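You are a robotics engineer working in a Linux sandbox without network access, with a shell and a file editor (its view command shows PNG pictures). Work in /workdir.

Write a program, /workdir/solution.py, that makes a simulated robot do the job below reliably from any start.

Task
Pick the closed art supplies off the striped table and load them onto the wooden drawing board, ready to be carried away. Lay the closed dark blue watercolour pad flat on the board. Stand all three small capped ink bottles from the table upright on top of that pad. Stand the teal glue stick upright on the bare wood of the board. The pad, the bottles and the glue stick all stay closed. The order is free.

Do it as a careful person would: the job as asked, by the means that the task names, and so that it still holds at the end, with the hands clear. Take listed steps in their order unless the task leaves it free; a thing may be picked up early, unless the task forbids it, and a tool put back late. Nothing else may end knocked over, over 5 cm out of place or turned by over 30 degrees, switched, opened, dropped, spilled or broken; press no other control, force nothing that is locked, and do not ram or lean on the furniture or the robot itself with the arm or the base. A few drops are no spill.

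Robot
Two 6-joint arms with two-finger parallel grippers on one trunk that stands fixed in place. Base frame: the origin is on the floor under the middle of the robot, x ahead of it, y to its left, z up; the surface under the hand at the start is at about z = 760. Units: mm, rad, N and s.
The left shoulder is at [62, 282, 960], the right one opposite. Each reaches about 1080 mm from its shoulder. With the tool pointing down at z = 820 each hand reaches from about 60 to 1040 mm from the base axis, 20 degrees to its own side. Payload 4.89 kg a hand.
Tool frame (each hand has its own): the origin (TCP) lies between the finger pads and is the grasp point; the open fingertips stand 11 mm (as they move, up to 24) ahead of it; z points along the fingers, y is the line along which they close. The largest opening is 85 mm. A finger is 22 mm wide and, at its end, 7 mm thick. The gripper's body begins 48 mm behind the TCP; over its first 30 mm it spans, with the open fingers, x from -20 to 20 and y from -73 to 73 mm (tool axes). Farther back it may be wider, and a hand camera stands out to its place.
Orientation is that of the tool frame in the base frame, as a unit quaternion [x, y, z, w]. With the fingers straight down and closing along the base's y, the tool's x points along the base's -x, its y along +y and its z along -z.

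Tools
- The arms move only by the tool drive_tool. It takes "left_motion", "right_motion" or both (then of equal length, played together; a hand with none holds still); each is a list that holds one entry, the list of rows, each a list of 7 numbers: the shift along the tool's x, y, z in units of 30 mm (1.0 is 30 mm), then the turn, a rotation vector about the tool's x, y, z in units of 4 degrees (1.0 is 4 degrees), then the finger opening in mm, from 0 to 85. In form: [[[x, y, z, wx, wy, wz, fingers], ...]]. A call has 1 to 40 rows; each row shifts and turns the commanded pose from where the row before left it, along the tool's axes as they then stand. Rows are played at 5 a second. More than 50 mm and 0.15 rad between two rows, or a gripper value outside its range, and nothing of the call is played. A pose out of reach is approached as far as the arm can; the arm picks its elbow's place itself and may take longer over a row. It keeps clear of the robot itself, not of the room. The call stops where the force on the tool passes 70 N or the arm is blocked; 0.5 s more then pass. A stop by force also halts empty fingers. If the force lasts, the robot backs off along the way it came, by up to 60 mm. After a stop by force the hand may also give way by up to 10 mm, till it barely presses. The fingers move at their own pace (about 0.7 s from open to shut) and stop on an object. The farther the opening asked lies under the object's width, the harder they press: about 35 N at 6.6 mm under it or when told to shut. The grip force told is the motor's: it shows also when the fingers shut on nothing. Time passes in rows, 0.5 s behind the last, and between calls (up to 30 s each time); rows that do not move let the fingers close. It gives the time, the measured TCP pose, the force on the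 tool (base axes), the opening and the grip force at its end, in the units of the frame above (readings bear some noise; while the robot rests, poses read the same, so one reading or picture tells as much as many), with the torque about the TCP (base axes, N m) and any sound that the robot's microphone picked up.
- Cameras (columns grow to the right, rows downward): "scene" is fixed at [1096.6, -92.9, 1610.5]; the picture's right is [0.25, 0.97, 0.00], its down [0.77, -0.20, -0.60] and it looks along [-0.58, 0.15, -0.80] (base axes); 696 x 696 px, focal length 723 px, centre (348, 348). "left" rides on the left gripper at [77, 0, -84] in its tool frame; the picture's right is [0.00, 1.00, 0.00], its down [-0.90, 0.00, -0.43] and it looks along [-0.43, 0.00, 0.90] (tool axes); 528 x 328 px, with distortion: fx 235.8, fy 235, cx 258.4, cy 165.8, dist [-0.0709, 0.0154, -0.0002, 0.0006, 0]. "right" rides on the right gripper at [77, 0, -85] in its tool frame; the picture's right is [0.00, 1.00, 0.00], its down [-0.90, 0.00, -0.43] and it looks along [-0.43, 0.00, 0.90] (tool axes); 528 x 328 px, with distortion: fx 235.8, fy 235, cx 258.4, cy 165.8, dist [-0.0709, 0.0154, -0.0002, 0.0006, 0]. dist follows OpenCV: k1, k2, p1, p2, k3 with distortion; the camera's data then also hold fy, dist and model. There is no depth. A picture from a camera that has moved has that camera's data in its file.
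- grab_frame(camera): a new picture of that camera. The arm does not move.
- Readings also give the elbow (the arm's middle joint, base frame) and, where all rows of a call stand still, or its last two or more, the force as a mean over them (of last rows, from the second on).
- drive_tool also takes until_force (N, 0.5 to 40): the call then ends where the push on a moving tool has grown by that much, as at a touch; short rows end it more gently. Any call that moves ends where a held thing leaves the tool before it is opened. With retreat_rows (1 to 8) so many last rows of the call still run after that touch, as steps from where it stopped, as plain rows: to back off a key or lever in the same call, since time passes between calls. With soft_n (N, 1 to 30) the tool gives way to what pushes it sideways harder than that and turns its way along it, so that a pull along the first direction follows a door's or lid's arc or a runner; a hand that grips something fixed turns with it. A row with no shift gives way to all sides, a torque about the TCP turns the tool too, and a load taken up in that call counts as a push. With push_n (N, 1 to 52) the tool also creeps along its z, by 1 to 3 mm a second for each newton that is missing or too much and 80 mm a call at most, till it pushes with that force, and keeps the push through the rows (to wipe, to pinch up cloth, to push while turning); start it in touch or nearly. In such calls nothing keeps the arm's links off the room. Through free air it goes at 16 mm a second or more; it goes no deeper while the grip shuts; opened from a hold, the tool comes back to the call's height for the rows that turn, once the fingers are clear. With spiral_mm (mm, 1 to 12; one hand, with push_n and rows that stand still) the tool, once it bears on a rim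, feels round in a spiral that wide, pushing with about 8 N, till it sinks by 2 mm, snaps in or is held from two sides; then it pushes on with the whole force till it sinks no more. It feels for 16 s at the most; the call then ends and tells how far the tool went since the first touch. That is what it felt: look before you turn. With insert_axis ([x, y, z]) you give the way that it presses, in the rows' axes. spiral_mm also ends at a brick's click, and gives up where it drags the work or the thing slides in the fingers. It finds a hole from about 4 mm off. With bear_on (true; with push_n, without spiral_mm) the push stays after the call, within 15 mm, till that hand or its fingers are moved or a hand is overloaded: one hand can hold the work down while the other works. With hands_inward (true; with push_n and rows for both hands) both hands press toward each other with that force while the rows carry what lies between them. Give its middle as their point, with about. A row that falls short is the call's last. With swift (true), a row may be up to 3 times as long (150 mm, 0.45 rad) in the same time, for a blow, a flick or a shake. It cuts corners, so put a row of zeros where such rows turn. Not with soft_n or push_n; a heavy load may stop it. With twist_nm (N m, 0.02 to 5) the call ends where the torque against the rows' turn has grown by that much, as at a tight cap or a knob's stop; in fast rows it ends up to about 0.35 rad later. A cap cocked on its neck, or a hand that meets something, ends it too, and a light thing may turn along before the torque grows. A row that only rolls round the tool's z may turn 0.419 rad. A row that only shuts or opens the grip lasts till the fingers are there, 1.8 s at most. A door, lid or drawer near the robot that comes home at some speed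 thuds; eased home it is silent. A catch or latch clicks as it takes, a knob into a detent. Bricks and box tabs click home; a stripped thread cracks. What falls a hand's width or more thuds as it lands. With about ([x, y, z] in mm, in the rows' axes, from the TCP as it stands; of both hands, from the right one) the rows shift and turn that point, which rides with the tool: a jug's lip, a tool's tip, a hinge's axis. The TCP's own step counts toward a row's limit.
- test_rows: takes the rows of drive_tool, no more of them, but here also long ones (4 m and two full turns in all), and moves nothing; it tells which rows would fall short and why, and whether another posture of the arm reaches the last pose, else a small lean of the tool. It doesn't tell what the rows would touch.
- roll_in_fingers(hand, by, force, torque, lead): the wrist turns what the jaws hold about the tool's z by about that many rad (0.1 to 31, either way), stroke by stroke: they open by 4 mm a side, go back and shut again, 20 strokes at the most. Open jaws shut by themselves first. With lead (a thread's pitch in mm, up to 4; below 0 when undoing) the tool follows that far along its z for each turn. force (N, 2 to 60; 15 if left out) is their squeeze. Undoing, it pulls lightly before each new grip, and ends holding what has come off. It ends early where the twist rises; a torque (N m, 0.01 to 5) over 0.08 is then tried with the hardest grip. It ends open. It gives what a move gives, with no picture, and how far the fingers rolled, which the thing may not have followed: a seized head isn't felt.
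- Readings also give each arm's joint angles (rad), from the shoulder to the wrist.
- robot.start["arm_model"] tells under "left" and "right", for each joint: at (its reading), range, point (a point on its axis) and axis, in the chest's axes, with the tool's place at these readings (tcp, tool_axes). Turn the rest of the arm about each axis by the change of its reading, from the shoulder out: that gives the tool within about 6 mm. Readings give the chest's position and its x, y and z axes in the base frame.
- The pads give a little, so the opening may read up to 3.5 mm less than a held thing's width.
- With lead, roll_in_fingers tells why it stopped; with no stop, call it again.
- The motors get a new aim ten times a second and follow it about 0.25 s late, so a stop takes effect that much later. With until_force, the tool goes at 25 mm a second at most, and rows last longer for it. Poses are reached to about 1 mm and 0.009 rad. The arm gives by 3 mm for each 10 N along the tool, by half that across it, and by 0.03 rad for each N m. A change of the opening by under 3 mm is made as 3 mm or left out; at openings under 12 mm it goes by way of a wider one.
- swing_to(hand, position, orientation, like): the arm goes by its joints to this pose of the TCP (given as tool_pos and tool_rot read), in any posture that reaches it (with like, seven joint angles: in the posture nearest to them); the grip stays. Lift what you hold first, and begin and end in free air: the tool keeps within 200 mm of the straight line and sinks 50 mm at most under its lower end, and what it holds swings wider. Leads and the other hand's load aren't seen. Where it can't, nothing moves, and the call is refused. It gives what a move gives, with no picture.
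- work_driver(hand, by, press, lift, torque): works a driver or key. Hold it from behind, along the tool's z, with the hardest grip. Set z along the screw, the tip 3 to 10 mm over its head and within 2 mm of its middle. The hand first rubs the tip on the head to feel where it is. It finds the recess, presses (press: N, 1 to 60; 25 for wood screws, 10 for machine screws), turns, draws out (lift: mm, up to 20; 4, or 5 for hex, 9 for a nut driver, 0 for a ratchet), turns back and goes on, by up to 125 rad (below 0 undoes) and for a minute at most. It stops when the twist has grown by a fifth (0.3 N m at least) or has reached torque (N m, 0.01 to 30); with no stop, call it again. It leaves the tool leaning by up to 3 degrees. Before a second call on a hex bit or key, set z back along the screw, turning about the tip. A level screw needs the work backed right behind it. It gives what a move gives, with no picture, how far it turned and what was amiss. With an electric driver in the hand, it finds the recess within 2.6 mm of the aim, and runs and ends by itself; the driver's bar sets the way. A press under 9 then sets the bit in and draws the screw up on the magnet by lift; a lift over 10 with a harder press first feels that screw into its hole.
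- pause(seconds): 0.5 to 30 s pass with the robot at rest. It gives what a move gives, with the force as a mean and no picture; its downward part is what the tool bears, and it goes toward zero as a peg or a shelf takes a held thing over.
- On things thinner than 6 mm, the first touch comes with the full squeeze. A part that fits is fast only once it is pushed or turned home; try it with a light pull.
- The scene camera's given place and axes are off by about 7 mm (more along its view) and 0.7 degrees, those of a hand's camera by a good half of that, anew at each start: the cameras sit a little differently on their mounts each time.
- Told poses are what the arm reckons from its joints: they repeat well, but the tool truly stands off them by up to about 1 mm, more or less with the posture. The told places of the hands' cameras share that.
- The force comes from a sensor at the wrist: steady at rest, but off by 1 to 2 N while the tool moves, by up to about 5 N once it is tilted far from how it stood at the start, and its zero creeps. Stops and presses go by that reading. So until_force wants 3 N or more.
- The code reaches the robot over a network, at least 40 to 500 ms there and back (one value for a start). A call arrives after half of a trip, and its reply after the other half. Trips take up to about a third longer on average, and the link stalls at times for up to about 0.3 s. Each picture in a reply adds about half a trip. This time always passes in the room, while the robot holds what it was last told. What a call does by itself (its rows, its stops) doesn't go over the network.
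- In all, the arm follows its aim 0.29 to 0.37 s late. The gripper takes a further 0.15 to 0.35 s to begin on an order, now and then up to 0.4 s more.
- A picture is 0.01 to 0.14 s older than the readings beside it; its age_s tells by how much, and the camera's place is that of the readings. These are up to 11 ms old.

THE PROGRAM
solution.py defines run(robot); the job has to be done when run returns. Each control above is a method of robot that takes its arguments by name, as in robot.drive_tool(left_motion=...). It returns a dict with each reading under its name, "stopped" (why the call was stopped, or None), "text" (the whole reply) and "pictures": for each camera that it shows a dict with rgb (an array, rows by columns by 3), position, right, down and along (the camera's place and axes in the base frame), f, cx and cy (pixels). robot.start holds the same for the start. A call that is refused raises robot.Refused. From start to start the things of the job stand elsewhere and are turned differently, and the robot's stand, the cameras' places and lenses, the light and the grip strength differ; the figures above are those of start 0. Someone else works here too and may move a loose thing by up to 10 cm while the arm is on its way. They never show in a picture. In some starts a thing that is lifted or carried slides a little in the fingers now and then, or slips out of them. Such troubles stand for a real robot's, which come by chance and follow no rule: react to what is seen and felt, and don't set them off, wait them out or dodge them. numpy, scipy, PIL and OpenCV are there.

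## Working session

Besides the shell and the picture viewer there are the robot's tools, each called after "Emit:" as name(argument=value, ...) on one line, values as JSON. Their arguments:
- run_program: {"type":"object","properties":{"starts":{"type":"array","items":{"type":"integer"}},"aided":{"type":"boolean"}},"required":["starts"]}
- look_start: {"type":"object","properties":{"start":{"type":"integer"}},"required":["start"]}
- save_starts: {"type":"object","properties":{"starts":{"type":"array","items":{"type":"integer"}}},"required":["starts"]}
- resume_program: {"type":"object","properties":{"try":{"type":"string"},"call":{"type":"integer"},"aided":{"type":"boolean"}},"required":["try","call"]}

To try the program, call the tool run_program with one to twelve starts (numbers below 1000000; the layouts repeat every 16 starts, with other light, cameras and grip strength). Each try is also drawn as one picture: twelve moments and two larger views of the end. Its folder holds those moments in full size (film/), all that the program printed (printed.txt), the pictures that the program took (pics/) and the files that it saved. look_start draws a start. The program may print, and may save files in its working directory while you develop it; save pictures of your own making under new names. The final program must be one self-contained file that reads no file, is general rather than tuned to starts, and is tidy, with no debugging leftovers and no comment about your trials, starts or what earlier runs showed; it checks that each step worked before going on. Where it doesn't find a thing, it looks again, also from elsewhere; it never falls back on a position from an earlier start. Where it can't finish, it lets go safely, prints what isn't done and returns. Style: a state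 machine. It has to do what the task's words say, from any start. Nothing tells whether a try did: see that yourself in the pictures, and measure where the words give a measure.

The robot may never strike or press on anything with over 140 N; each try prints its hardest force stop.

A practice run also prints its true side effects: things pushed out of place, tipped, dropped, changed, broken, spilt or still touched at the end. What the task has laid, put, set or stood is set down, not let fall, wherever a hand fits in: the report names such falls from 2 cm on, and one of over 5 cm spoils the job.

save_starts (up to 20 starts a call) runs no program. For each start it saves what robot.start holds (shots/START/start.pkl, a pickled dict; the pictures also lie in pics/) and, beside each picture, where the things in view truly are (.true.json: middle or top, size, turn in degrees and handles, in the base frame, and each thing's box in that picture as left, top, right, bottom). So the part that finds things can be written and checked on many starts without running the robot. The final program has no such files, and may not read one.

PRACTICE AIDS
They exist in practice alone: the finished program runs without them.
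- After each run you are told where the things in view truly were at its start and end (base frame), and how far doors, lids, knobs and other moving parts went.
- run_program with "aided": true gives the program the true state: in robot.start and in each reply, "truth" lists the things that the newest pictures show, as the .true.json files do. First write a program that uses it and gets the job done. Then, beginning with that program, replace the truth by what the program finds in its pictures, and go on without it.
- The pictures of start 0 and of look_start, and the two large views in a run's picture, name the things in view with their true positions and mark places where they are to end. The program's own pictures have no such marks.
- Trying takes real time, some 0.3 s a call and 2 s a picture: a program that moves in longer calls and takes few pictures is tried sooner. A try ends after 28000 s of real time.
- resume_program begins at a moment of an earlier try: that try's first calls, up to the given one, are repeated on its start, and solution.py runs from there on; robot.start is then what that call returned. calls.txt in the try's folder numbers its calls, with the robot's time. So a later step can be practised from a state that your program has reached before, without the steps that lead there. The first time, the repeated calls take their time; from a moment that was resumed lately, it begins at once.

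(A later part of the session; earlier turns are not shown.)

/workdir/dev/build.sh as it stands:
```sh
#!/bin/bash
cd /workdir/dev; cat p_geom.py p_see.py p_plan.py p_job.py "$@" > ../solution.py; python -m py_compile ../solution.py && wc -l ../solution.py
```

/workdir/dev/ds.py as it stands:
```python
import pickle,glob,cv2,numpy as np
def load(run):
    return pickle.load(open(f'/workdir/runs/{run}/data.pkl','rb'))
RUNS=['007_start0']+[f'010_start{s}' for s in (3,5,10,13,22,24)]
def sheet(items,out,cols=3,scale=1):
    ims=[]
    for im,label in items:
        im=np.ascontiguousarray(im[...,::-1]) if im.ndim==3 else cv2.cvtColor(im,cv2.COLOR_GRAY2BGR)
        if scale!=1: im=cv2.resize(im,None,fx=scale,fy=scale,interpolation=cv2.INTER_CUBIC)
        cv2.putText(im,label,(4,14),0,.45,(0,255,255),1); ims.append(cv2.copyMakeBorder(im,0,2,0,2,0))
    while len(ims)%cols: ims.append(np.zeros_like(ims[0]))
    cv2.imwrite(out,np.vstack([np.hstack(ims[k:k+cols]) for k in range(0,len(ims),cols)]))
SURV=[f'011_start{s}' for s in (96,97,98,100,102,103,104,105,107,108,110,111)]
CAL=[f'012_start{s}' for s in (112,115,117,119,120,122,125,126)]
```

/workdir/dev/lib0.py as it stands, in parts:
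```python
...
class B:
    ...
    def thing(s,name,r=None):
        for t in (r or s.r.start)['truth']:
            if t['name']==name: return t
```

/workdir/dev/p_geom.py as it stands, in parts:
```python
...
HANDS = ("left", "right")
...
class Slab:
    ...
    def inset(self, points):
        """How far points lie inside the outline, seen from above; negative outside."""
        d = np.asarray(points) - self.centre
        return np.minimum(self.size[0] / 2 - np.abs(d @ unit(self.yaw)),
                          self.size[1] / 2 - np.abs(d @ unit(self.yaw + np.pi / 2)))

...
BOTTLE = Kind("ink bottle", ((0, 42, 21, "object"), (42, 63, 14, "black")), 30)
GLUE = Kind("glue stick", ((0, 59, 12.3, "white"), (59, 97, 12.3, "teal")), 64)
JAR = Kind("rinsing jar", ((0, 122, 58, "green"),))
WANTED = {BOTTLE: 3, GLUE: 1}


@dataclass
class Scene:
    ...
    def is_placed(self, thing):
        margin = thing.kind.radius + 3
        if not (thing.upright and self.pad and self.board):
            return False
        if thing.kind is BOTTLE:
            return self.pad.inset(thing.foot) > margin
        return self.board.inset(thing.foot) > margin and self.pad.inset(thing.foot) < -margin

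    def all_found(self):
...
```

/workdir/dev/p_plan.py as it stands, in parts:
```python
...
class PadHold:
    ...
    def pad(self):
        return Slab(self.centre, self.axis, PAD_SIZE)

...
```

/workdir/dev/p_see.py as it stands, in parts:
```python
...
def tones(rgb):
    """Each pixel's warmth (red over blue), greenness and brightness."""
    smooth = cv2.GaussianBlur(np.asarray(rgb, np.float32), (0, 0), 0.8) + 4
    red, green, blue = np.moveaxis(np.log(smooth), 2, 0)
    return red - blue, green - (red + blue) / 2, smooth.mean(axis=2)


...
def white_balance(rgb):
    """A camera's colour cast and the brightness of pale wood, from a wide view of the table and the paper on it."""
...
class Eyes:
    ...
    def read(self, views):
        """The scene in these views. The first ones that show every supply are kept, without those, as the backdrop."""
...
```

View /workdir/runs/020_start519/film.png

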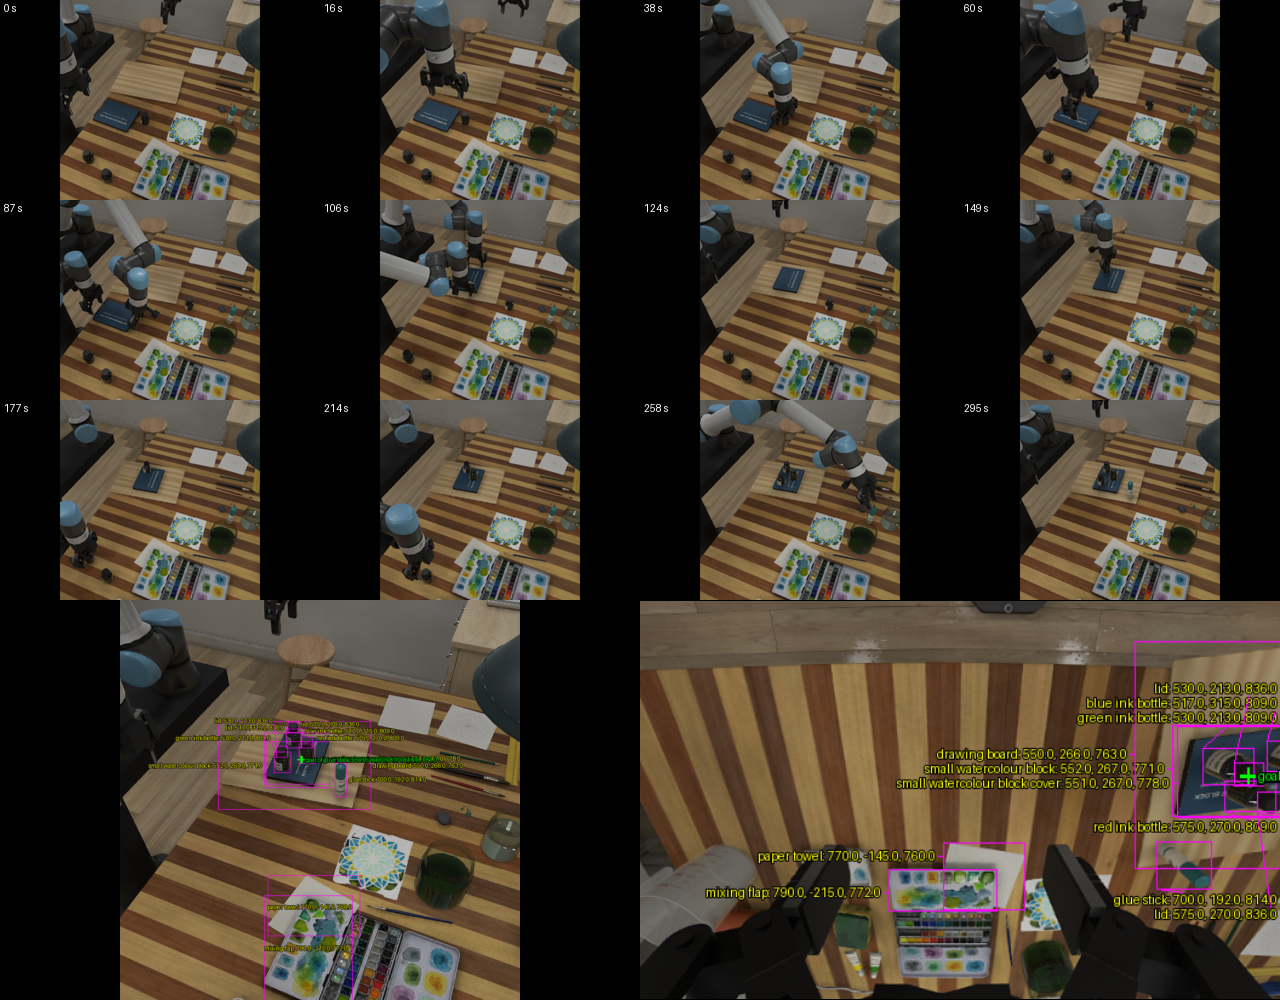

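```bash
cd /workdir/runs; tail -9 020_start512/log.txt; cat 020_start512/printed.txt; tail -22 020_start512/calls.txt | cut -c1-200
```

```text
  SET_DOWN > LEAVE w 42.0 gf 22.5 dz -0.1
SURVEY t=210 ([649, 198, 766], 85) ([654, 260, 760], 85) i[629, 253, 810] i[676, 197, 810] i[618, 150, 810] g[849, 289, 808] [0.71 0.70 0.69 0.20] [0.73]
PLAN left g[849, 289, 808] h/l 180 0 -> [726.8 358.5 766. ] 186 0 z 860
    round REACH 0.84 [0. 0.]
    round REACH 0.91 [-1.  0.]
  GRIP > CARRY w 24.9 gf 24.2 
    STOP CARRY 228.5 stopped in row 6 (left hand): the held thing left the tool; the commanded pose is now the measured one
  CARRY > LEAVE w 17.1 gf 0.0 
SURVEY t=245 ([649, 198, 766], 85) ([654, 260, 760], 85) i[629, 253, 810] i[676, 197, 810] i[619, 150, 810] g[781, 335, 814] [0.71 0.70 0.68 0.21] [0.72]
Done.
101 210.1 s drive_tool
102 210.5 s grab_frame
103 211.2 s grab_frame
104 217.3 s drive_tool
105 217.7 s grab_frame
106 222.2 s drive_tool
107 222.6 s grab_frame
108 224.8 s drive_tool
109 226.4 s drive_tool
110 228.5 s drive_tool
111 230.3 s drive_tool
112 232.3 s drive_tool
113 233.5 s drive_tool
114 237.6 s drive_tool
115 238.0 s grab_frame
116 238.6 s grab_frame
117 241.0 s drive_tool
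118 241.4 s grab_frame
119 242.1 s grab_frame
120 245.7 s drive_tool
121 246.2 s grab_frame
122 246.8 s grab_frame
```

View /workdir/runs/020_start512/film.png

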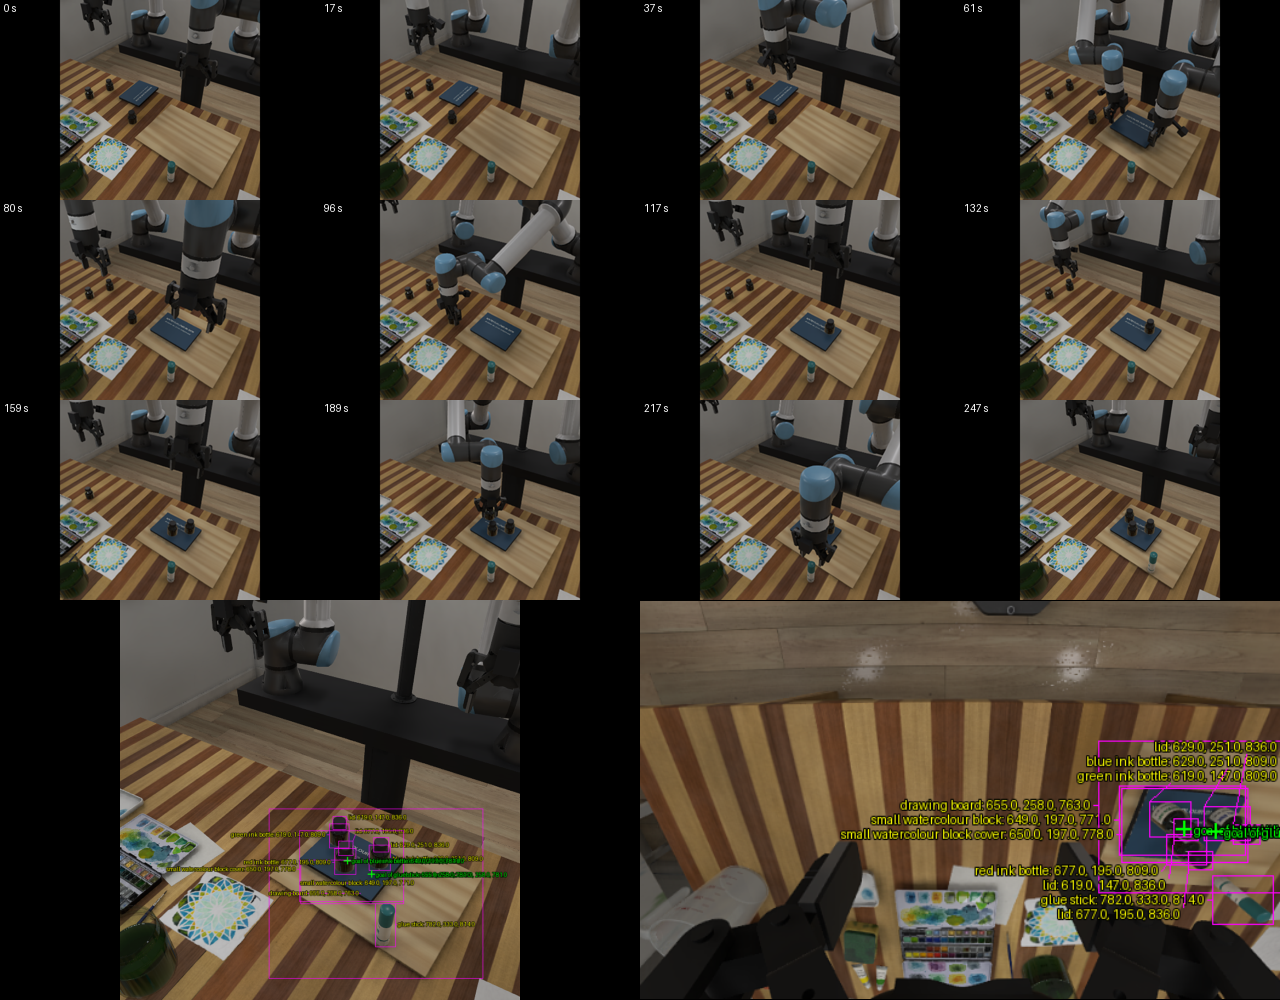

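```bash
cd /workdir/dev; python - <<'E'
def sub(f,a,b):
    s=open(f).read(); assert s.count(a)==1,(f,a,s.count(a)); open(f,'w').write(s.replace(a,b))
sub('p_geom.py','''        margin = thing.kind.radius + 3
        if not (thing.upright and self.pad and self.board):
            return False
        if thing.kind is BOTTLE:
            return self.pad.inset(thing.foot) > margin
        return self.board.inset(thing.foot) > margin and self.pad.inset(thing.foot) < -margin
''','''        if not (thing.upright and self.pad and self.board):
            return False
        if thing.kind is BOTTLE:
            return self.pad.inset(thing.foot) > EDGE_MARGIN
        return self.board.inset(thing.foot) > EDGE_MARGIN and self.pad.inset(thing.foot) < -EDGE_MARGIN
''')
sub('p_geom.py','''WANTED = {BOTTLE: 3, GLUE: 1}
''','''WANTED = {BOTTLE: 3, GLUE: 1}
EDGE_MARGIN = 27.0
''')
E
./build.sh p_dbg.py
cat > w5.py <<'E'
exec(open('w0.py').read())
import os
rows=[]
for s in sorted(int(x) for x in os.listdir('/workdir/shots') if x.isdigit()):
    f=f'/workdir/shots/{s}/start.pkl'
    if not os.path.exists(f): continue
    st=pickle.load(open(f,'rb'))
    for h in HANDS:
        im=st['pictures'][h]['rgb']; w,g,l=tones(im); b=white_balance(im)
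        gray=im.mean(2).astype(np.float32)
        hp=gray-cv2.GaussianBlur(gray,(0,0),1.0)
        noise=np.median(np.abs(hp)); gr=np.hypot(cv2.Sobel(gray,-1,1,0),cv2.Sobel(gray,-1,0,1)); 
        lap=np.abs(cv2.Laplacian(cv2.GaussianBlur(gray,(0,0),.5),-1)); m=gr>np.percentile(gr,98)
        rows.append((s,h=='right',np.percentile(w,75),np.percentile(g,85),b[2],noise/b[2]*100,(lap[m].mean()/gr[m].mean())))
R=np.array(rows,float); print(len(R))
for k,n in enumerate(['warm','green','wood','noise','sharp'],2):
    o=np.argsort(R[:,k]); print(n,'med %.2f'%np.median(R[:,k]),[(int(R[i,0]),'lr'[int(R[i,1])],round(R[i,k],2).item()) for i in list(o[:4])+list(o[-4:])])
E
python w5.py
```

```text
1288 ../solution.py
154
warm med 0.68 [(117, 'r', 0.43), (255, 'l', 0.57), (5, 'r', 0.57), (227, 'l', 0.58), (203, 'r', 0.81), (219, 'r', 0.82), (215, 'l', 0.82), (13, 'r', 0.85)]
green med 0.11 [(12, 'l', 0.07), (14, 'l', 0.08), (226, 'l', 0.08), (259, 'l', 0.08), (238, 'r', 0.14), (203, 'l', 0.14), (117, 'r', 0.14), (214, 'r', 0.15)]
wood med 111.41 [(202, 'l', 85.16), (244, 'l', 86.41), (216, 'l', 87.47), (1, 'l', 89.14), (201, 'l', 141.2), (239, 'r', 150.95), (242, 'l', 152.95), (5, 'r', 157.88)]
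noise med 0.94 [(14, 'l', 0.46), (246, 'l', 0.57), (220, 'l', 0.57), (9, 'l', 0.57), (230, 'r', 1.57), (250, 'r', 1.59), (202, 'l', 1.76), (244, 'l', 1.77)]
sharp med 0.07 [(7, 'r', 0.04), (229, 'r', 0.04), (9, 'r', 0.04), (0, 'r', 0.05), (6, 'r', 0.12), (202, 'l', 0.12), (219, 'l', 0.12), (232, 'r', 0.12)]
```

Emit:
run_program(starts=[202,244,255,219,215,203,239,242,229,214,227,250])

```text
start 202: the program ran to its end; ended at 262 s after 125 calls; force stops 0; side effects: none; picture: runs/021_start202/film.png
truly, at the start (base frame, mm): small watercolour block middle [561.0, -68.0, 765.0], turned -9.0 degrees; drawing board middle [581.0, 389.0, 763.0], turned 93.0 degrees; red ink bottle middle [570.0, -260.0, 791.0], turned -90.0 degrees; green ink bottle middle [680.0, -300.0, 791.0], turned -90.0 degrees; blue ink bottle middle [700.0, 0.0, 791.0], turned -90.0 degrees; glue stick middle [1068.0, 211.0, 808.0], turned -47.0 degrees; lid middle [570.0, -260.0, 818.0], turned -90.0 degrees; lid middle [680.0, -300.0, 818.0], turned -90.0 degrees; small watercolour block cover middle [561.0, -70.0, 772.0], turned to -0.0 degrees (shut 0.0, open 180.0); lid middle [700.0, 0.0, 818.0], turned -90.0 degrees; paper towel middle [820.0, -145.0, 760.0], its own corners [[767.0, -64.0, 761.0], [740.0, -201.0, 760.0], [873.0, -227.0, 760.0], [899.0, -89.0, 761.0]], 0% lying open; mixing flap middle [840.0, -215.0, 772.0], turned to 180.0 degrees (shut 0.0, open 180.0); mixing dish middle [795.0, -410.0, 767.0], turned -87.0 degrees; bright gold pan middle [911.0, -205.0, 767.0], turned -90.0 degrees; silver pan middle [910.0, -221.0, 767.0], turned -90.0 degrees; pale gold pan middle [911.0, -189.0, 767.0], turned -90.0 degrees
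truly, at the end (base frame, mm): small watercolour block middle [572.0, 326.0, 771.0], turned 94.0 degrees; drawing board middle [581.0, 389.0, 763.0], turned 93.0 degrees; red ink bottle middle [598.0, 326.0, 809.0], turned -57.0 degrees; green ink bottle middle [551.0, 271.0, 809.0], turned -43.0 degrees; blue ink bottle middle [542.0, 377.0, 809.0], turned -56.0 degrees; glue stick middle [639.0, 496.0, 814.0], turned -22.0 degrees; lid middle [542.0, 377.0, 836.0], turned -56.0 degrees; lid middle [551.0, 271.0, 836.0], turned -43.0 degrees; lid middle [598.0, 326.0, 836.0], turned -57.0 degrees; small watercolour block cover middle [573.0, 326.0, 778.0], turned to -0.0 degrees (shut 0.0, open 180.0)
truly, parts that move: small watercolour block cover turns from 0 (shut) to 180 (open) degrees: -0 at the start, -0 to -0 on the way, -0 at the end; mixing flap turns from 0 (shut) to 180 (open) degrees: 180 at the start, 180 to 180 on the way, 180 at the end; brush drawer slides from 0 (shut) to 300 (open) mm: 0 at the start, 0 to 0 on the way, 0 at the end; tube drawer slides from 0 (shut) to 300 (open) mm: 0 at the start, 0 to 0 on the way, 0 at the end; water mister trigger turns from 0 (shut) to 20 (open) degrees: -0 at the start, -0 to -0 on the way, -0 at the end
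Done.

start 244: the program ran to its end; ended at 247 s after 124 calls; force stops 0; side effects: none; picture: runs/021_start244/film.png
truly, at the start (base frame, mm): small watercolour block middle [537.0, -45.0, 765.0], turned -114.0 degrees; drawing board middle [734.0, 279.0, 763.0], turned -175.0 degrees; red ink bottle middle [570.0, -260.0, 791.0], turned -90.0 degrees; green ink bottle middle [680.0, -300.0, 791.0], turned -90.0 degrees; blue ink bottle middle [700.0, 0.0, 791.0], turned -90.0 degrees; glue stick middle [955.0, 204.0, 808.0], turned -16.0 degrees; lid middle [680.0, -300.0, 818.0], turned -90.0 degrees; lid middle [570.0, -260.0, 818.0], turned -90.0 degrees; lid middle [700.0, 0.0, 818.0], turned -90.0 degrees; mixing dish middle [795.0, -410.0, 767.0], turned -87.0 degrees; mixing flap middle [840.0, -215.0, 772.0], turned to 180.0 degrees (shut 0.0, open 180.0); small watercolour block cover middle [536.0, -45.0, 772.0], turned to -0.0 degrees (shut 0.0, open 180.0); paper towel middle [820.0, -145.0, 760.0], its own corners [[767.0, -64.0, 761.0], [740.0, -201.0, 760.0], [873.0, -227.0, 760.0], [899.0, -89.0, 761.0]], 0% lying open; pearl green pan middle [910.0, -253.0, 767.0], turned -90.0 degrees; pearl blue pan middle [910.0, -237.0, 767.0], turned -90.0 degrees; silver pan middle [910.0, -221.0, 767.0], turned -90.0 degrees
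truly, at the end (base frame, mm): small watercolour block middle [650.0, 271.0, 771.0], turned -85.0 degrees; drawing board middle [734.0, 279.0, 763.0], turned -175.0 degrees; red ink bottle middle [674.0, 271.0, 809.0], turned -63.0 degrees; green ink bottle middle [627.0, 216.0, 809.0], turned -49.0 degrees; blue ink bottle middle [619.0, 320.0, 809.0], turned -63.0 degrees; glue stick middle [843.0, 224.0, 814.0], turned -16.0 degrees; lid middle [619.0, 320.0, 836.0], turned -63.0 degrees; lid middle [627.0, 216.0, 836.0], turned -49.0 degrees; lid middle [674.0, 271.0, 836.0], turned -63.0 degrees; small watercolour block cover middle [648.0, 271.0, 778.0], turned to -0.0 degrees (shut 0.0, open 180.0)
truly, parts that move: mixing flap turns from 0 (shut) to 180 (open) degrees: 180 at the start, 180 to 180 on the way, 180 at the end; small watercolour block cover turns from 0 (shut) to 180 (open) degrees: -0 at the start, -0 to -0 on the way, -0 at the end; brush drawer slides from 0 (shut) to 300 (open) mm: 0 at the start, 0 to 0 on the way, 0 at the end; tube drawer slides from 0 (shut) to 300 (open) mm: 0 at the start, 0 to 0 on the way, 0 at the end
Done.

start 255: the program ran to its end; ended at 277 s after 162 calls; force stops 0; side effects: none; picture: runs/021_start255/film.png
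truly, at the start (base frame, mm): small watercolour block middle [539.0, -43.0, 765.0], turned 170.0 degrees; drawing board middle [574.0, 332.0, 763.0], turned 79.0 degrees; red ink bottle middle [570.0, -210.0, 791.0], turned -90.0 degrees; green ink bottle middle [680.0, -250.0, 791.0], turned -90.0 degrees; blue ink bottle middle [700.0, 50.0, 791.0], turned -90.0 degrees; glue stick middle [899.0, 263.0, 808.0], turned -24.0 degrees; lid middle [570.0, -210.0, 818.0], turned -90.0 degrees; lid middle [680.0, -250.0, 818.0], turned -90.0 degrees; small watercolour block cover middle [539.0, -42.0, 772.0], turned to -0.0 degrees (shut 0.0, open 180.0); lid middle [700.0, 50.0, 818.0], turned -90.0 degrees; mixing flap middle [840.0, -165.0, 772.0], turned to 180.0 degrees (shut 0.0, open 180.0); mixing dish middle [795.0, -360.0, 767.0], turned -87.0 degrees; paper towel middle [820.0, -95.0, 760.0], its own corners [[767.0, -14.0, 761.0], [740.0, -151.0, 760.0], [873.0, -177.0, 760.0], [899.0, -39.0, 761.0]], 0% lying open; pearl green pan middle [910.0, -203.0, 767.0], turned -90.0 degrees; pearl blue pan middle [910.0, -187.0, 767.0], turned -90.0 degrees; silver pan middle [910.0, -171.0, 767.0], turned -90.0 degrees
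truly, at the end (base frame, mm): small watercolour block middle [561.0, 271.0, 771.0], turned 79.0 degrees; drawing board middle [574.0, 332.0, 763.0], turned 79.0 degrees; red ink bottle middle [585.0, 262.0, 809.0], turned 5.0 degrees; green ink bottle middle [523.0, 221.0, 809.0], turned -49.0 degrees; blue ink bottle middle [545.0, 324.0, 809.0], turned -67.0 degrees; glue stick middle [655.0, 421.0, 814.0], turned -10.0 degrees; lid middle [545.0, 324.0, 836.0], turned -67.0 degrees; lid middle [585.0, 262.0, 836.0], turned 5.0 degrees; lid middle [523.0, 221.0, 836.0], turned -49.0 degrees; small watercolour block cover middle [562.0, 271.0, 778.0], turned to -0.0 degrees (shut 0.0, open 180.0)
truly, parts that move: small watercolour block cover turns from 0 (shut) to 180 (open) degrees: -0 at the start, -0 to -0 on the way, -0 at the end; mixing flap turns from 0 (shut) to 180 (open) degrees: 180 at the start, 180 to 180 on the way, 180 at the end; brush drawer slides from 0 (shut) to 300 (open) mm: 0 at the start, 0 to 0 on the way, 0 at the end; tube drawer slides from 0 (shut) to 300 (open) mm: 0 at the start, 0 to 0 on the way, 0 at the end
Done.

start 219: the program ran to its end; ended at 207 s after 124 calls; force stops 0; side effects: none; picture: runs/021_start219/film.png
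truly, at the start (base frame, mm): small watercolour block middle [491.0, -134.0, 765.0], turned 116.0 degrees; drawing board middle [539.0, 240.0, 763.0], turned -101.0 degrees; red ink bottle middle [520.0, -310.0, 791.0], turned -90.0 degrees; green ink bottle middle [630.0, -350.0, 791.0], turned -90.0 degrees; blue ink bottle middle [650.0, -50.0, 791.0], turned -90.0 degrees; glue stick middle [769.0, 245.0, 808.0], turned 110.0 degrees; lid middle [630.0, -350.0, 818.0], turned -90.0 degrees; lid middle [520.0, -310.0, 818.0], turned -90.0 degrees; mixing dish middle [745.0, -460.0, 767.0], turned -87.0 degrees; mixing flap middle [790.0, -265.0, 772.0], turned to 180.0 degrees (shut 0.0, open 180.0); pearl green pan middle [860.0, -303.0, 767.0], turned -90.0 degrees; pearl blue pan middle [860.0, -287.0, 767.0], turned -90.0 degrees; mint pan middle [882.0, -351.0, 767.0], turned -90.0 degrees; sponge middle [890.0, -450.0, 776.0]; lime pan middle [882.0, -335.0, 767.0], turned -90.0 degrees; silver pan middle [860.0, -271.0, 767.0], turned -90.0 degrees
truly, at the end (base frame, mm): small watercolour block middle [526.0, 179.0, 771.0], turned 79.0 degrees; drawing board middle [539.0, 240.0, 763.0], turned -101.0 degrees; red ink bottle middle [551.0, 176.0, 809.0], turned 14.0 degrees; green ink bottle middle [492.0, 135.0, 809.0], turned -42.0 degrees; blue ink bottle middle [510.0, 236.0, 809.0], turned -65.0 degrees; glue stick middle [621.0, 331.0, 814.0], turned 117.0 degrees; lid middle [510.0, 236.0, 836.0], turned -65.0 degrees; lid middle [551.0, 176.0, 836.0], turned 14.0 degrees; lid middle [492.0, 135.0, 836.0], turned -42.0 degrees; small watercolour block cover middle [528.0, 179.0, 778.0], turned to -0.0 degrees (shut 0.0, open 180.0);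 paper towel middle [770.0, -195.0, 760.0], its own corners [[717.0, -114.0, 761.0], [690.0, -251.0, 760.0], [823.0, -277.0, 760.0], [849.0, -139.0, 761.0]], 0% lying open
truly, parts that move: mixing flap turns from 0 (shut) to 180 (open) degrees: 180 at the start, 180 to 180 on the way, 180 at the end; small watercolour block cover turns from 0 (shut) to 180 (open) degrees: -0 at the start, -0 to -0 on the way, -0 at the end
Done.

start 215: the program ran to its end; ended at 254 s after 144 calls; force stops 0; side effects: none; picture: runs/021_start215/film.png
truly, at the start (base frame, mm): small watercolour block middle [507.0, -18.0, 765.0], turned 179.0 degrees; drawing board middle [550.0, 266.0, 763.0], turned -172.0 degrees; red ink bottle middle [520.0, -260.0, 791.0], turned -90.0 degrees; green ink bottle middle [630.0, -300.0, 791.0], turned -90.0 degrees; blue ink bottle middle [650.0, 0.0, 791.0], turned -90.0 degrees; glue stick middle [1012.0, 150.0, 808.0], turned 19.0 degrees; lid middle [520.0, -260.0, 818.0], turned -90.0 degrees; lid middle [630.0, -300.0, 818.0], turned -90.0 degrees; lid middle [650.0, 0.0, 818.0], turned -90.0 degrees; small watercolour block cover middle [507.0, -17.0, 772.0], turned to -0.0 degrees (shut 0.0, open 180.0); flower painting middle [843.0, 30.0, 761.0], its own corners [[764.0, 112.0, 762.0], [775.0, -57.0, 763.0], [920.0, -50.0, 762.0], [914.0, 115.0, 762.0]], 0% lying open; paper towel middle [770.0, -145.0, 760.0], its own corners [[717.0, -64.0, 761.0], [690.0, -201.0, 760.0], [823.0, -227.0, 760.0], [849.0, -89.0, 761.0]], 0% lying open; mixing flap middle [790.0, -215.0, 772.0], turned to 180.0 degrees (shut 0.0, open 180.0); kneaded eraser middle [964.0, 208.0, 766.0]; round brush middle [1000.0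, 344.0, 764.0], turned -2.0 degrees; pale gold pan middle [861.0, -189.0, 767.0], turned -90.0 degrees
truly, at the end (base frame, mm): small watercolour block middle [550.0, 265.0, 771.0], turned -82.0 degrees; drawing board middle [550.0, 266.0, 763.0], turned -172.0 degrees; red ink bottle middle [570.0, 268.0, 809.0], turned -109.0 degrees; green ink bottle middle [527.0, 208.0, 809.0], turned -45.0 degrees; blue ink bottle middle [516.0, 314.0, 809.0], turned -58.0 degrees; glue stick middle [699.0, 191.0, 814.0], turned 19.0 degrees; lid middle [516.0, 314.0, 836.0], turned -58.0 degrees; lid middle [570.0, 268.0, 836.0], turned -109.0 degrees; lid middle [527.0, 208.0, 836.0], turned -45.0 degrees; small watercolour block cover middle [548.0, 265.0, 778.0], turned to -0.0 degrees (shut 0.0, open 180.0); paper towel middle [770.0, -145.0, 760.0], its own corners [[717.0, -64.0, 761.0], [690.0, -201.0, 760.0], [823.0, -227.0, 760.0], [849.0, -89.0, 761.0]], 0% lying open
truly, parts that move: small watercolour block cover turns from 0 (shut) to 180 (open) degrees: -0 at the start, -0 to -0 on the way, -0 at the end; mixing flap turns from 0 (shut) to 180 (open) degrees: 180 at the start, 180 to 180 on the way, 180 at the end; brush drawer slides from 0 (shut) to 300 (open) mm: 0 at the start, 0 to 0 on the way, 0 at the end; water mister trigger turns from 0 (shut) to 20 (open) degrees: -0 at the start, -0 to -0 on the way, -0 at the end
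Done.

start 203: the program ran to its end; ended at 241 s after 124 calls; force stops 0; side effects: none; picture: runs/021_start203/film.png
truly, at the start (base frame, mm): small watercolour block middle [491.0, -134.0, 765.0], turned 116.0 degrees; drawing board middle [539.0, 240.0, 763.0], turned -101.0 degrees; red ink bottle middle [520.0, -310.0, 791.0], turned -90.0 degrees; green ink bottle middle [630.0, -350.0, 791.0], turned -90.0 degrees; blue ink bottle middle [650.0, -50.0, 791.0], turned -90.0 degrees; glue stick middle [769.0, 245.0, 808.0], turned 110.0 degrees; lid middle [630.0, -350.0, 818.0], turned -90.0 degrees; lid middle [520.0, -310.0, 818.0], turned -90.0 degrees; lid middle [650.0, -50.0, 818.0], turned -90.0 degrees; small watercolour block cover middle [492.0, -133.0, 772.0], turned to -0.0 degrees (shut 0.0, open 180.0); mixing flap middle [790.0, -265.0, 772.0], turned to 180.0 degrees (shut 0.0, open 180.0); mixing dish middle [745.0, -460.0, 767.0], turned -87.0 degrees; paper towel middle [770.0, -195.0, 760.0], its own corners [[717.0, -114.0, 761.0], [690.0, -251.0, 760.0], [823.0, -277.0, 760.0], [849.0, -139.0, 761.0]], 0% lying open; pearl green pan middle [860.0, -303.0, 767.0], turned -90.0 degrees; pearl blue pan middle [860.0, -287.0, 767.0], turned -90.0 degrees; silver pan middle [860.0, -271.0, 767.0], turned -90.0 degrees
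truly, at the end (base frame, mm): small watercolour block middle [526.0, 178.0, 771.0], turned 79.0 degrees; drawing board middle [539.0, 240.0, 763.0], turned -101.0 degrees; red ink bottle middle [553.0, 170.0, 809.0], turned 13.0 degrees; green ink bottle middle [494.0, 132.0, 809.0], turned -42.0 degrees; blue ink bottle middle [511.0, 233.0, 809.0], turned -65.0 degrees; glue stick middle [620.0, 331.0, 814.0], turned 109.0 degrees; lid middle [511.0, 233.0, 836.0], turned -65.0 degrees; lid middle [553.0, 170.0, 836.0], turned 13.0 degrees; lid middle [494.0, 132.0, 836.0], turned -42.0 degrees; small watercolour block cover middle [527.0, 178.0, 778.0], turned to -0.0 degrees (shut 0.0, open 180.0); paper towel middle [770.0, -195.0, 760.0], its own corners [[717.0, -114.0, 761.0], [690.0, -251.0, 760.0], [823.0, -277.0, 760.0], [849.0, -139.0, 761.0]], 0% lying open
truly, parts that move: small watercolour block cover turns from 0 (shut) to 180 (open) degrees: -0 at the start, -0 to -0 on the way, -0 at the end; mixing flap turns from 0 (shut) to 180 (open) degrees: 180 at the start, 180 to 180 on the way, 180 at the end; tube drawer slides from 0 (shut) to 300 (open) mm: 0 at the start, 0 to 0 on the way, 0 at the end; brush drawer slides from 0 (shut) to 300 (open) mm: 0 at the start, 0 to 0 on the way, 0 at the end
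Done.

start 239: the program ran to its end; ended at 207 s after 124 calls; force stops 0; side effects: none; picture: runs/021_start239/film.png
truly, at the start (base frame, mm): small watercolour block middle [539.0, -43.0, 765.0], turned 170.0 degrees; drawing board middle [574.0, 332.0, 763.0], turned 79.0 degrees; red ink bottle middle [570.0, -210.0, 791.0], turned -90.0 degrees; green ink bottle middle [680.0, -250.0, 791.0], turned -90.0 degrees; blue ink bottle middle [700.0, 50.0, 791.0], turned -90.0 degrees; glue stick middle [899.0, 263.0, 808.0], turned -24.0 degrees; lid middle [570.0, -210.0, 818.0], turned -90.0 degrees; small watercolour block cover middle [539.0, -42.0, 772.0], turned to -0.0 degrees (shut 0.0, open 180.0); lid middle [680.0, -250.0, 818.0], turned -90.0 degrees; lid middle [700.0, 50.0, 818.0], turned -90.0 degrees; paper towel middle [820.0, -95.0, 760.0], its own corners [[767.0, -14.0, 761.0], [740.0, -151.0, 760.0], [873.0, -177.0, 760.0], [899.0, -39.0, 761.0]], 0% lying open; mixing flap middle [840.0, -165.0, 772.0], turned to 180.0 degrees (shut 0.0, open 180.0); mixing dish middle [795.0, -360.0, 767.0], turned -87.0 degrees; pearl pink pan middle [911.0, -123.0, 767.0], turned -90.0 degrees; pale gold pan middle [911.0, -139.0, 767.0], turned -90.0 degrees; deep gold pan middle [911.0, -107.0, 767.0], turned -90.0 degrees
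truly, at the end (base frame, mm): small watercolour block middle [564.0, 271.0, 771.0], turned -101.0 degrees; drawing board middle [574.0, 332.0, 763.0], turned 79.0 degrees; red ink bottle middle [590.0, 261.0, 809.0], turned 5.0 degrees; green ink bottle middle [527.0, 223.0, 809.0], turned -49.0 degrees; blue ink bottle middle [549.0, 325.0, 809.0], turned -66.0 degrees; glue stick middle [654.0, 422.0, 814.0], turned -9.0 degrees; lid middle [549.0, 325.0, 836.0], turned -66.0 degrees; lid middle [590.0, 261.0, 836.0], turned 5.0 degrees; lid middle [527.0, 223.0, 836.0], turned -49.0 degrees; small watercolour block cover middle [563.0, 271.0, 778.0], turned to -0.0 degrees (shut 0.0, open 180.0)
truly, parts that move: small watercolour block cover turns from 0 (shut) to 180 (open) degrees: -0 at the start, -0 to -0 on the way, -0 at the end; mixing flap turns from 0 (shut) to 180 (open) degrees: 180 at the start, 180 to 180 on the way, 180 at the end; tube drawer slides from 0 (shut) to 300 (open) mm: 0 at the start, 0 to 0 on the way, 0 at the end; brush drawer slides from 0 (shut) to 300 (open) mm: 0 at the start, 0 to 0 on the way, 0 at the end
Done.

start 242: the program ran to its end; ended at 261 s after 143 calls; force stops 0; side effects: none; picture: runs/021_start242/film.png
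truly, at the start (base frame, mm): small watercolour block middle [547.0, -52.0, 765.0], turned 104.0 degrees; drawing board middle [581.0, 289.0, 763.0], turned 0.0 degrees; red ink bottle middle [570.0, -210.0, 791.0], turned -90.0 degrees; green ink bottle middle [680.0, -250.0, 791.0], turned -90.0 degrees; blue ink bottle middle [700.0, 50.0, 791.0], turned -90.0 degrees; glue stick middle [852.0, 463.0, 808.0], turned 36.0 degrees; lid middle [570.0, -210.0, 818.0], turned -90.0 degrees; lid middle [680.0, -250.0, 818.0], turned -90.0 degrees; small watercolour block cover middle [548.0, -52.0, 772.0], turned to -0.0 degrees (shut 0.0, open 180.0); lid middle [700.0, 50.0, 818.0], turned -90.0 degrees; paper towel middle [820.0, -95.0, 760.0], its own corners [[767.0, -14.0, 761.0], [740.0, -151.0, 760.0], [873.0, -177.0, 760.0], [899.0, -39.0, 761.0]], 0% lying open; mixing flap middle [840.0, -165.0, 772.0], turned to 180.0 degrees (shut 0.0, open 180.0); mixing dish middle [795.0, -360.0, 767.0], turned -87.0 degrees
truly, at the end (base frame, mm): small watercolour block middle [580.0, 288.0, 771.0], turned 90.0 degrees; drawing board middle [581.0, 289.0, 763.0], turned 0.0 degrees; red ink bottle middle [606.0, 287.0, 809.0], turned -66.0 degrees; green ink bottle middle [556.0, 235.0, 809.0], turned -59.0 degrees; blue ink bottle middle [554.0, 338.0, 809.0], turned -65.0 degrees; glue stick middle [721.0, 384.0, 814.0], turned 32.0 degrees; lid middle [554.0, 338.0, 836.0], turned -65.0 degrees; lid middle [606.0, 287.0, 836.0], turned -66.0 degrees; lid middle [556.0, 235.0, 836.0], turned -59.0 degrees; small watercolour block cover middle [581.0, 288.0, 778.0], turned to -0.0 degrees (shut 0.0, open 180.0)
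truly, parts that move: small watercolour block cover turns from 0 (shut) to 180 (open) degrees: -0 at the start, -0 to -0 on the way, -0 at the end; mixing flap turns from 0 (shut) to 180 (open) degrees: 180 at the start, 180 to 180 on the way, 180 at the end; tube drawer slides from 0 (shut) to 300 (open) mm: 0 at the start, 0 to 0 on the way, 0 at the end; brush drawer slides from 0 (shut) to 300 (open) mm: 0 at the start, 0 to 0 on the way, 0 at the end
Done.

start 229: the program ran to its end; ended at 199 s after 124 calls; force stops 0; side effects: none; picture: runs/021_start229/film.png
truly, at the start (base frame, mm): small watercolour block middle [557.0, -174.0, 765.0], turned 162.0 degrees; drawing board middle [625.0, 144.0, 763.0], turned 177.0 degrees; red ink bottle middle [570.0, -310.0, 791.0], turned -90.0 degrees; green ink bottle middle [680.0, -350.0, 791.0], turned -90.0 degrees; blue ink bottle middle [700.0, -50.0, 791.0], turned -90.0 degrees; glue stick middle [1031.0, 75.0, 808.0], turned -75.0 degrees; lid middle [570.0, -310.0, 818.0], turned -90.0 degrees; lid middle [680.0, -350.0, 818.0], turned -90.0 degrees; lid middle [700.0, -50.0, 818.0], turned -90.0 degrees; small watercolour block cover middle [557.0, -173.0, 772.0], turned to -0.0 degrees (shut 0.0, open 180.0); mixing flap middle [840.0, -265.0, 772.0], turned to 180.0 degrees (shut 0.0, open 180.0); mixing dish middle [795.0, -460.0, 767.0], turned -87.0 degrees; paper towel middle [820.0, -195.0, 760.0], its own corners [[767.0, -114.0, 761.0], [740.0, -251.0, 760.0], [873.0, -277.0, 760.0], [899.0, -139.0, 761.0]], 0% lying open; pearl green pan middle [910.0, -303.0, 767.0], turned -90.0 degrees; pearl blue pan middle [910.0, -287.0, 767.0], turned -90.0 degrees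; silver pan middle [910.0, -271.0, 767.0], turned -90.0 degrees
truly, at the end (base frame, mm): small watercolour block middle [623.0, 143.0, 771.0], turned 88.0 degrees; drawing board middle [625.0, 144.0, 763.0], turned 177.0 degrees; red ink bottle middle [648.0, 140.0, 809.0], turned -113.0 degrees; green ink bottle middle [594.0, 89.0, 809.0], turned -50.0 degrees; blue ink bottle middle [600.0, 194.0, 809.0], turned -70.0 degrees; glue stick middle [761.0, 72.0, 814.0], turned -34.0 degrees; lid middle [600.0, 194.0, 836.0], turned -70.0 degrees; lid middle [648.0, 140.0, 836.0], turned -113.0 degrees; lid middle [594.0, 89.0, 836.0], turned -50.0 degrees; small watercolour block cover middle [624.0, 143.0, 778.0], turned to -0.0 degrees (shut 0.0, open 180.0)
truly, parts that move: small watercolour block cover turns from 0 (shut) to 180 (open) degrees: -0 at the start, -0 to -0 on the way, -0 at the end; mixing flap turns from 0 (shut) to 180 (open) degrees: 180 at the start, 180 to 180 on the way, 180 at the end; brush drawer slides from 0 (shut) to 300 (open) mm: 0 at the start, 0 to 0 on the way, 0 at the end; tube drawer slides from 0 (shut) to 300 (open) mm: 0 at the start, 0 to 0 on the way, 0 at the end
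Done.

start 214: the program ran to its end; ended at 251 s after 161 calls; force stops 0; side effects: none; picture: runs/021_start214/film.png
truly, at the start (base frame, mm): small watercolour block middle [498.0, -98.0, 765.0], turned 176.0 degrees; drawing board middle [597.0, 287.0, 763.0], turned -100.0 degrees; red ink bottle middle [520.0, -210.0, 791.0], turned -90.0 degrees; green ink bottle middle [630.0, -250.0, 791.0], turned -90.0 degrees; blue ink bottle middle [650.0, 50.0, 791.0], turned -90.0 degrees; glue stick middle [868.0, 232.0, 808.0], turned -132.0 degrees; lid middle [630.0, -250.0, 818.0], turned -90.0 degrees; lid middle [520.0, -210.0, 818.0], turned -90.0 degrees; mixing dish middle [745.0, -360.0, 767.0], turned -87.0 degrees; mixing flap middle [790.0, -165.0, 772.0], turned to 180.0 degrees (shut 0.0, open 180.0); pearl green pan middle [860.0, -203.0, 767.0], turned -90.0 degrees; pearl blue pan middle [860.0, -187.0, 767.0], turned -90.0 degrees; mint pan middle [882.0, -251.0, 767.0], turned -90.0 degrees; sponge middle [890.0, -350.0, 776.0]; small watercolour block cover middle [498.0, -97.0, 772.0], turned to -0.0 degrees (shut 0.0, open 180.0); paper towel middle [770.0, -95.0, 760.0], its own corners [[717.0, -14.0, 761.0], [690.0, -151.0, 760.0], [823.0, -177.0, 760.0], [849.0, -39.0, 761.0]], 0% lying open
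truly, at the end (base frame, mm): small watercolour block middle [588.0, 225.0, 771.0], turned -100.0 degrees; drawing board middle [597.0, 287.0, 763.0], turned -100.0 degrees; red ink bottle middle [613.0, 218.0, 809.0], turned 0.0 degrees; green ink bottle middle [552.0, 178.0, 809.0], turned -63.0 degrees; blue ink bottle middle [572.0, 280.0, 809.0], turned -78.0 degrees; glue stick middle [679.0, 380.0, 814.0], turned -119.0 degrees; lid middle [572.0, 280.0, 836.0], turned -78.0 degrees; lid middle [613.0, 218.0, 836.0], turned 0.0 degrees; lid middle [552.0, 178.0, 836.0], turned -63.0 degrees; small watercolour block cover middle [587.0, 226.0, 778.0], turned to -0.0 degrees (shut 0.0, open 180.0)
truly, parts that move: mixing flap turns from 0 (shut) to 180 (open) degrees: 180 at the start, 180 to 180 on the way, 180 at the end; small watercolour block cover turns from 0 (shut) to 180 (open) degrees: -0 at the start, -0 to -0 on the way, -0 at the end; brush drawer slides from 0 (shut) to 300 (open) mm: 0 at the start, 0 to 0 on the way, 0 at the end
Done.

start 227: the program ran to its end; ended at 239 s after 125 calls; force stops 0; side effects: none; picture: runs/021_start227/film.png
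truly, at the start (base frame, mm): small watercolour block middle [583.0, -77.0, 765.0], turned 8.0 degrees; drawing board middle [651.0, 273.0, 763.0], turned -123.0 degrees; red ink bottle middle [620.0, -260.0, 791.0], turned -90.0 degrees; green ink bottle middle [730.0, -300.0, 791.0], turned -90.0 degrees; blue ink bottle middle [750.0, 0.0, 791.0], turned -90.0 degrees; glue stick middle [1040.0, 153.0, 808.0], turned -104.0 degrees; lid middle [620.0, -260.0, 818.0], turned -90.0 degrees; small watercolour block cover middle [583.0, -79.0, 772.0], turned to -0.0 degrees (shut 0.0, open 180.0); lid middle [750.0, 0.0, 818.0], turned -90.0 degrees; lid middle [730.0, -300.0, 818.0], turned -90.0 degrees
truly, at the end (base frame, mm): small watercolour block middle [618.0, 189.0, 771.0], turned 147.0 degrees; drawing board middle [651.0, 273.0, 763.0], turned -123.0 degrees; red ink bottle middle [673.0, 182.0, 809.0], turned -57.0 degrees; green ink bottle middle [603.0, 165.0, 809.0], turned -36.0 degrees; blue ink bottle middle [590.0, 238.0, 809.0], turned -73.0 degrees; glue stick middle [759.0, 328.0, 814.0], turned -93.0 degrees; lid middle [590.0, 238.0, 836.0], turned -73.0 degrees; lid middle [603.0, 165.0, 836.0], turned -36.0 degrees; lid middle [673.0, 182.0, 836.0], turned -57.0 degrees; small watercolour block cover middle [619.0, 190.0, 778.0], turned to -0.0 degrees (shut 0.0, open 180.0)
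truly, parts that move: small watercolour block cover turns from 0 (shut) to 180 (open) degrees: -0 at the start, -0 to -0 on the way, -0 at the end; mixing flap turns from 0 (shut) to 180 (open) degrees: 180 at the start, 180 to 180 on the way, 180 at the end; brush drawer slides from 0 (shut) to 300 (open) mm: 0 at the start, 0 to 0 on the way, 0 at the end; tube drawer slides from 0 (shut) to 300 (open) mm: 0 at the start, 0 to 0 on the way, 0 at the end
Done.

start 250: the program ran to its end; ended at 219 s after 125 calls; force stops 0; side effects: none; picture: runs/021_start250/film.png
truly, at the start (base frame, mm): small watercolour block middle [561.0, -68.0, 765.0], turned -9.0 degrees; drawing board middle [581.0, 389.0, 763.0], turned 93.0 degrees; red ink bottle middle [570.0, -260.0, 791.0], turned -90.0 degrees; green ink bottle middle [680.0, -300.0, 791.0], turned -90.0 degrees; blue ink bottle middle [700.0, 0.0, 791.0], turned -90.0 degrees; glue stick middle [1068.0, 211.0, 808.0], turned -47.0 degrees; lid middle [570.0, -260.0, 818.0], turned -90.0 degrees; lid middle [680.0, -300.0, 818.0], turned -90.0 degrees; small watercolour block cover middle [561.0, -70.0, 772.0], turned to -0.0 degrees (shut 0.0, open 180.0); lid middle [700.0, 0.0, 818.0], turned -90.0 degrees; mixing flap middle [840.0, -215.0, 772.0], turned to 180.0 degrees (shut 0.0, open 180.0); paper towel middle [820.0, -145.0, 760.0], its own corners [[767.0, -64.0, 761.0], [740.0, -201.0, 760.0], [873.0, -227.0, 760.0], [899.0, -89.0, 761.0]], 0% lying open; mixing dish middle [795.0, -410.0, 767.0], turned -87.0 degrees; pearl green pan middle [910.0, -253.0, 767.0], turned -90.0 degrees; pearl blue pan middle [910.0, -237.0, 767.0], turned -90.0 degrees; silver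 pan middle [910.0, -221.0, 767.0], turned -90.0 degrees
truly, at the end (base frame, mm): small watercolour block middle [624.0, 328.0, 771.0], turned 93.0 degrees; drawing board middle [581.0, 389.0, 763.0], turned 93.0 degrees; red ink bottle middle [649.0, 328.0, 809.0], turned -57.0 degrees; green ink bottle middle [600.0, 271.0, 809.0], turned -46.0 degrees; blue ink bottle middle [594.0, 376.0, 809.0], turned -57.0 degrees; glue stick middle [638.0, 494.0, 814.0], turned -22.0 degrees; lid middle [594.0, 376.0, 836.0], turned -57.0 degrees; lid middle [600.0, 271.0, 836.0], turned -46.0 degrees; lid middle [649.0, 328.0, 836.0], turned -57.0 degrees; small watercolour block cover middle [625.0, 328.0, 778.0], turned to -0.0 degrees (shut 0.0, open 180.0)
truly, parts that move: small watercolour block cover turns from 0 (shut) to 180 (open) degrees: -0 at the start, -0 to -0 on the way, -0 at the end; mixing flap turns from 0 (shut) to 180 (open) degrees: 180 at the start, 180 to 180 on the way, 180 at the end; brush drawer slides from 0 (shut) to 300 (open) mm: 0 at the start, 0 to 0 on the way, 0 at the end; tube drawer slides from 0 (shut) to 300 (open) mm: 0 at the start, 0 to 0 on the way, 0 at the end; water mister trigger turns from 0 (shut) to 20 (open) degrees: -0 at the start, -0 to -0 on the way, -0 at the end
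Done.
```

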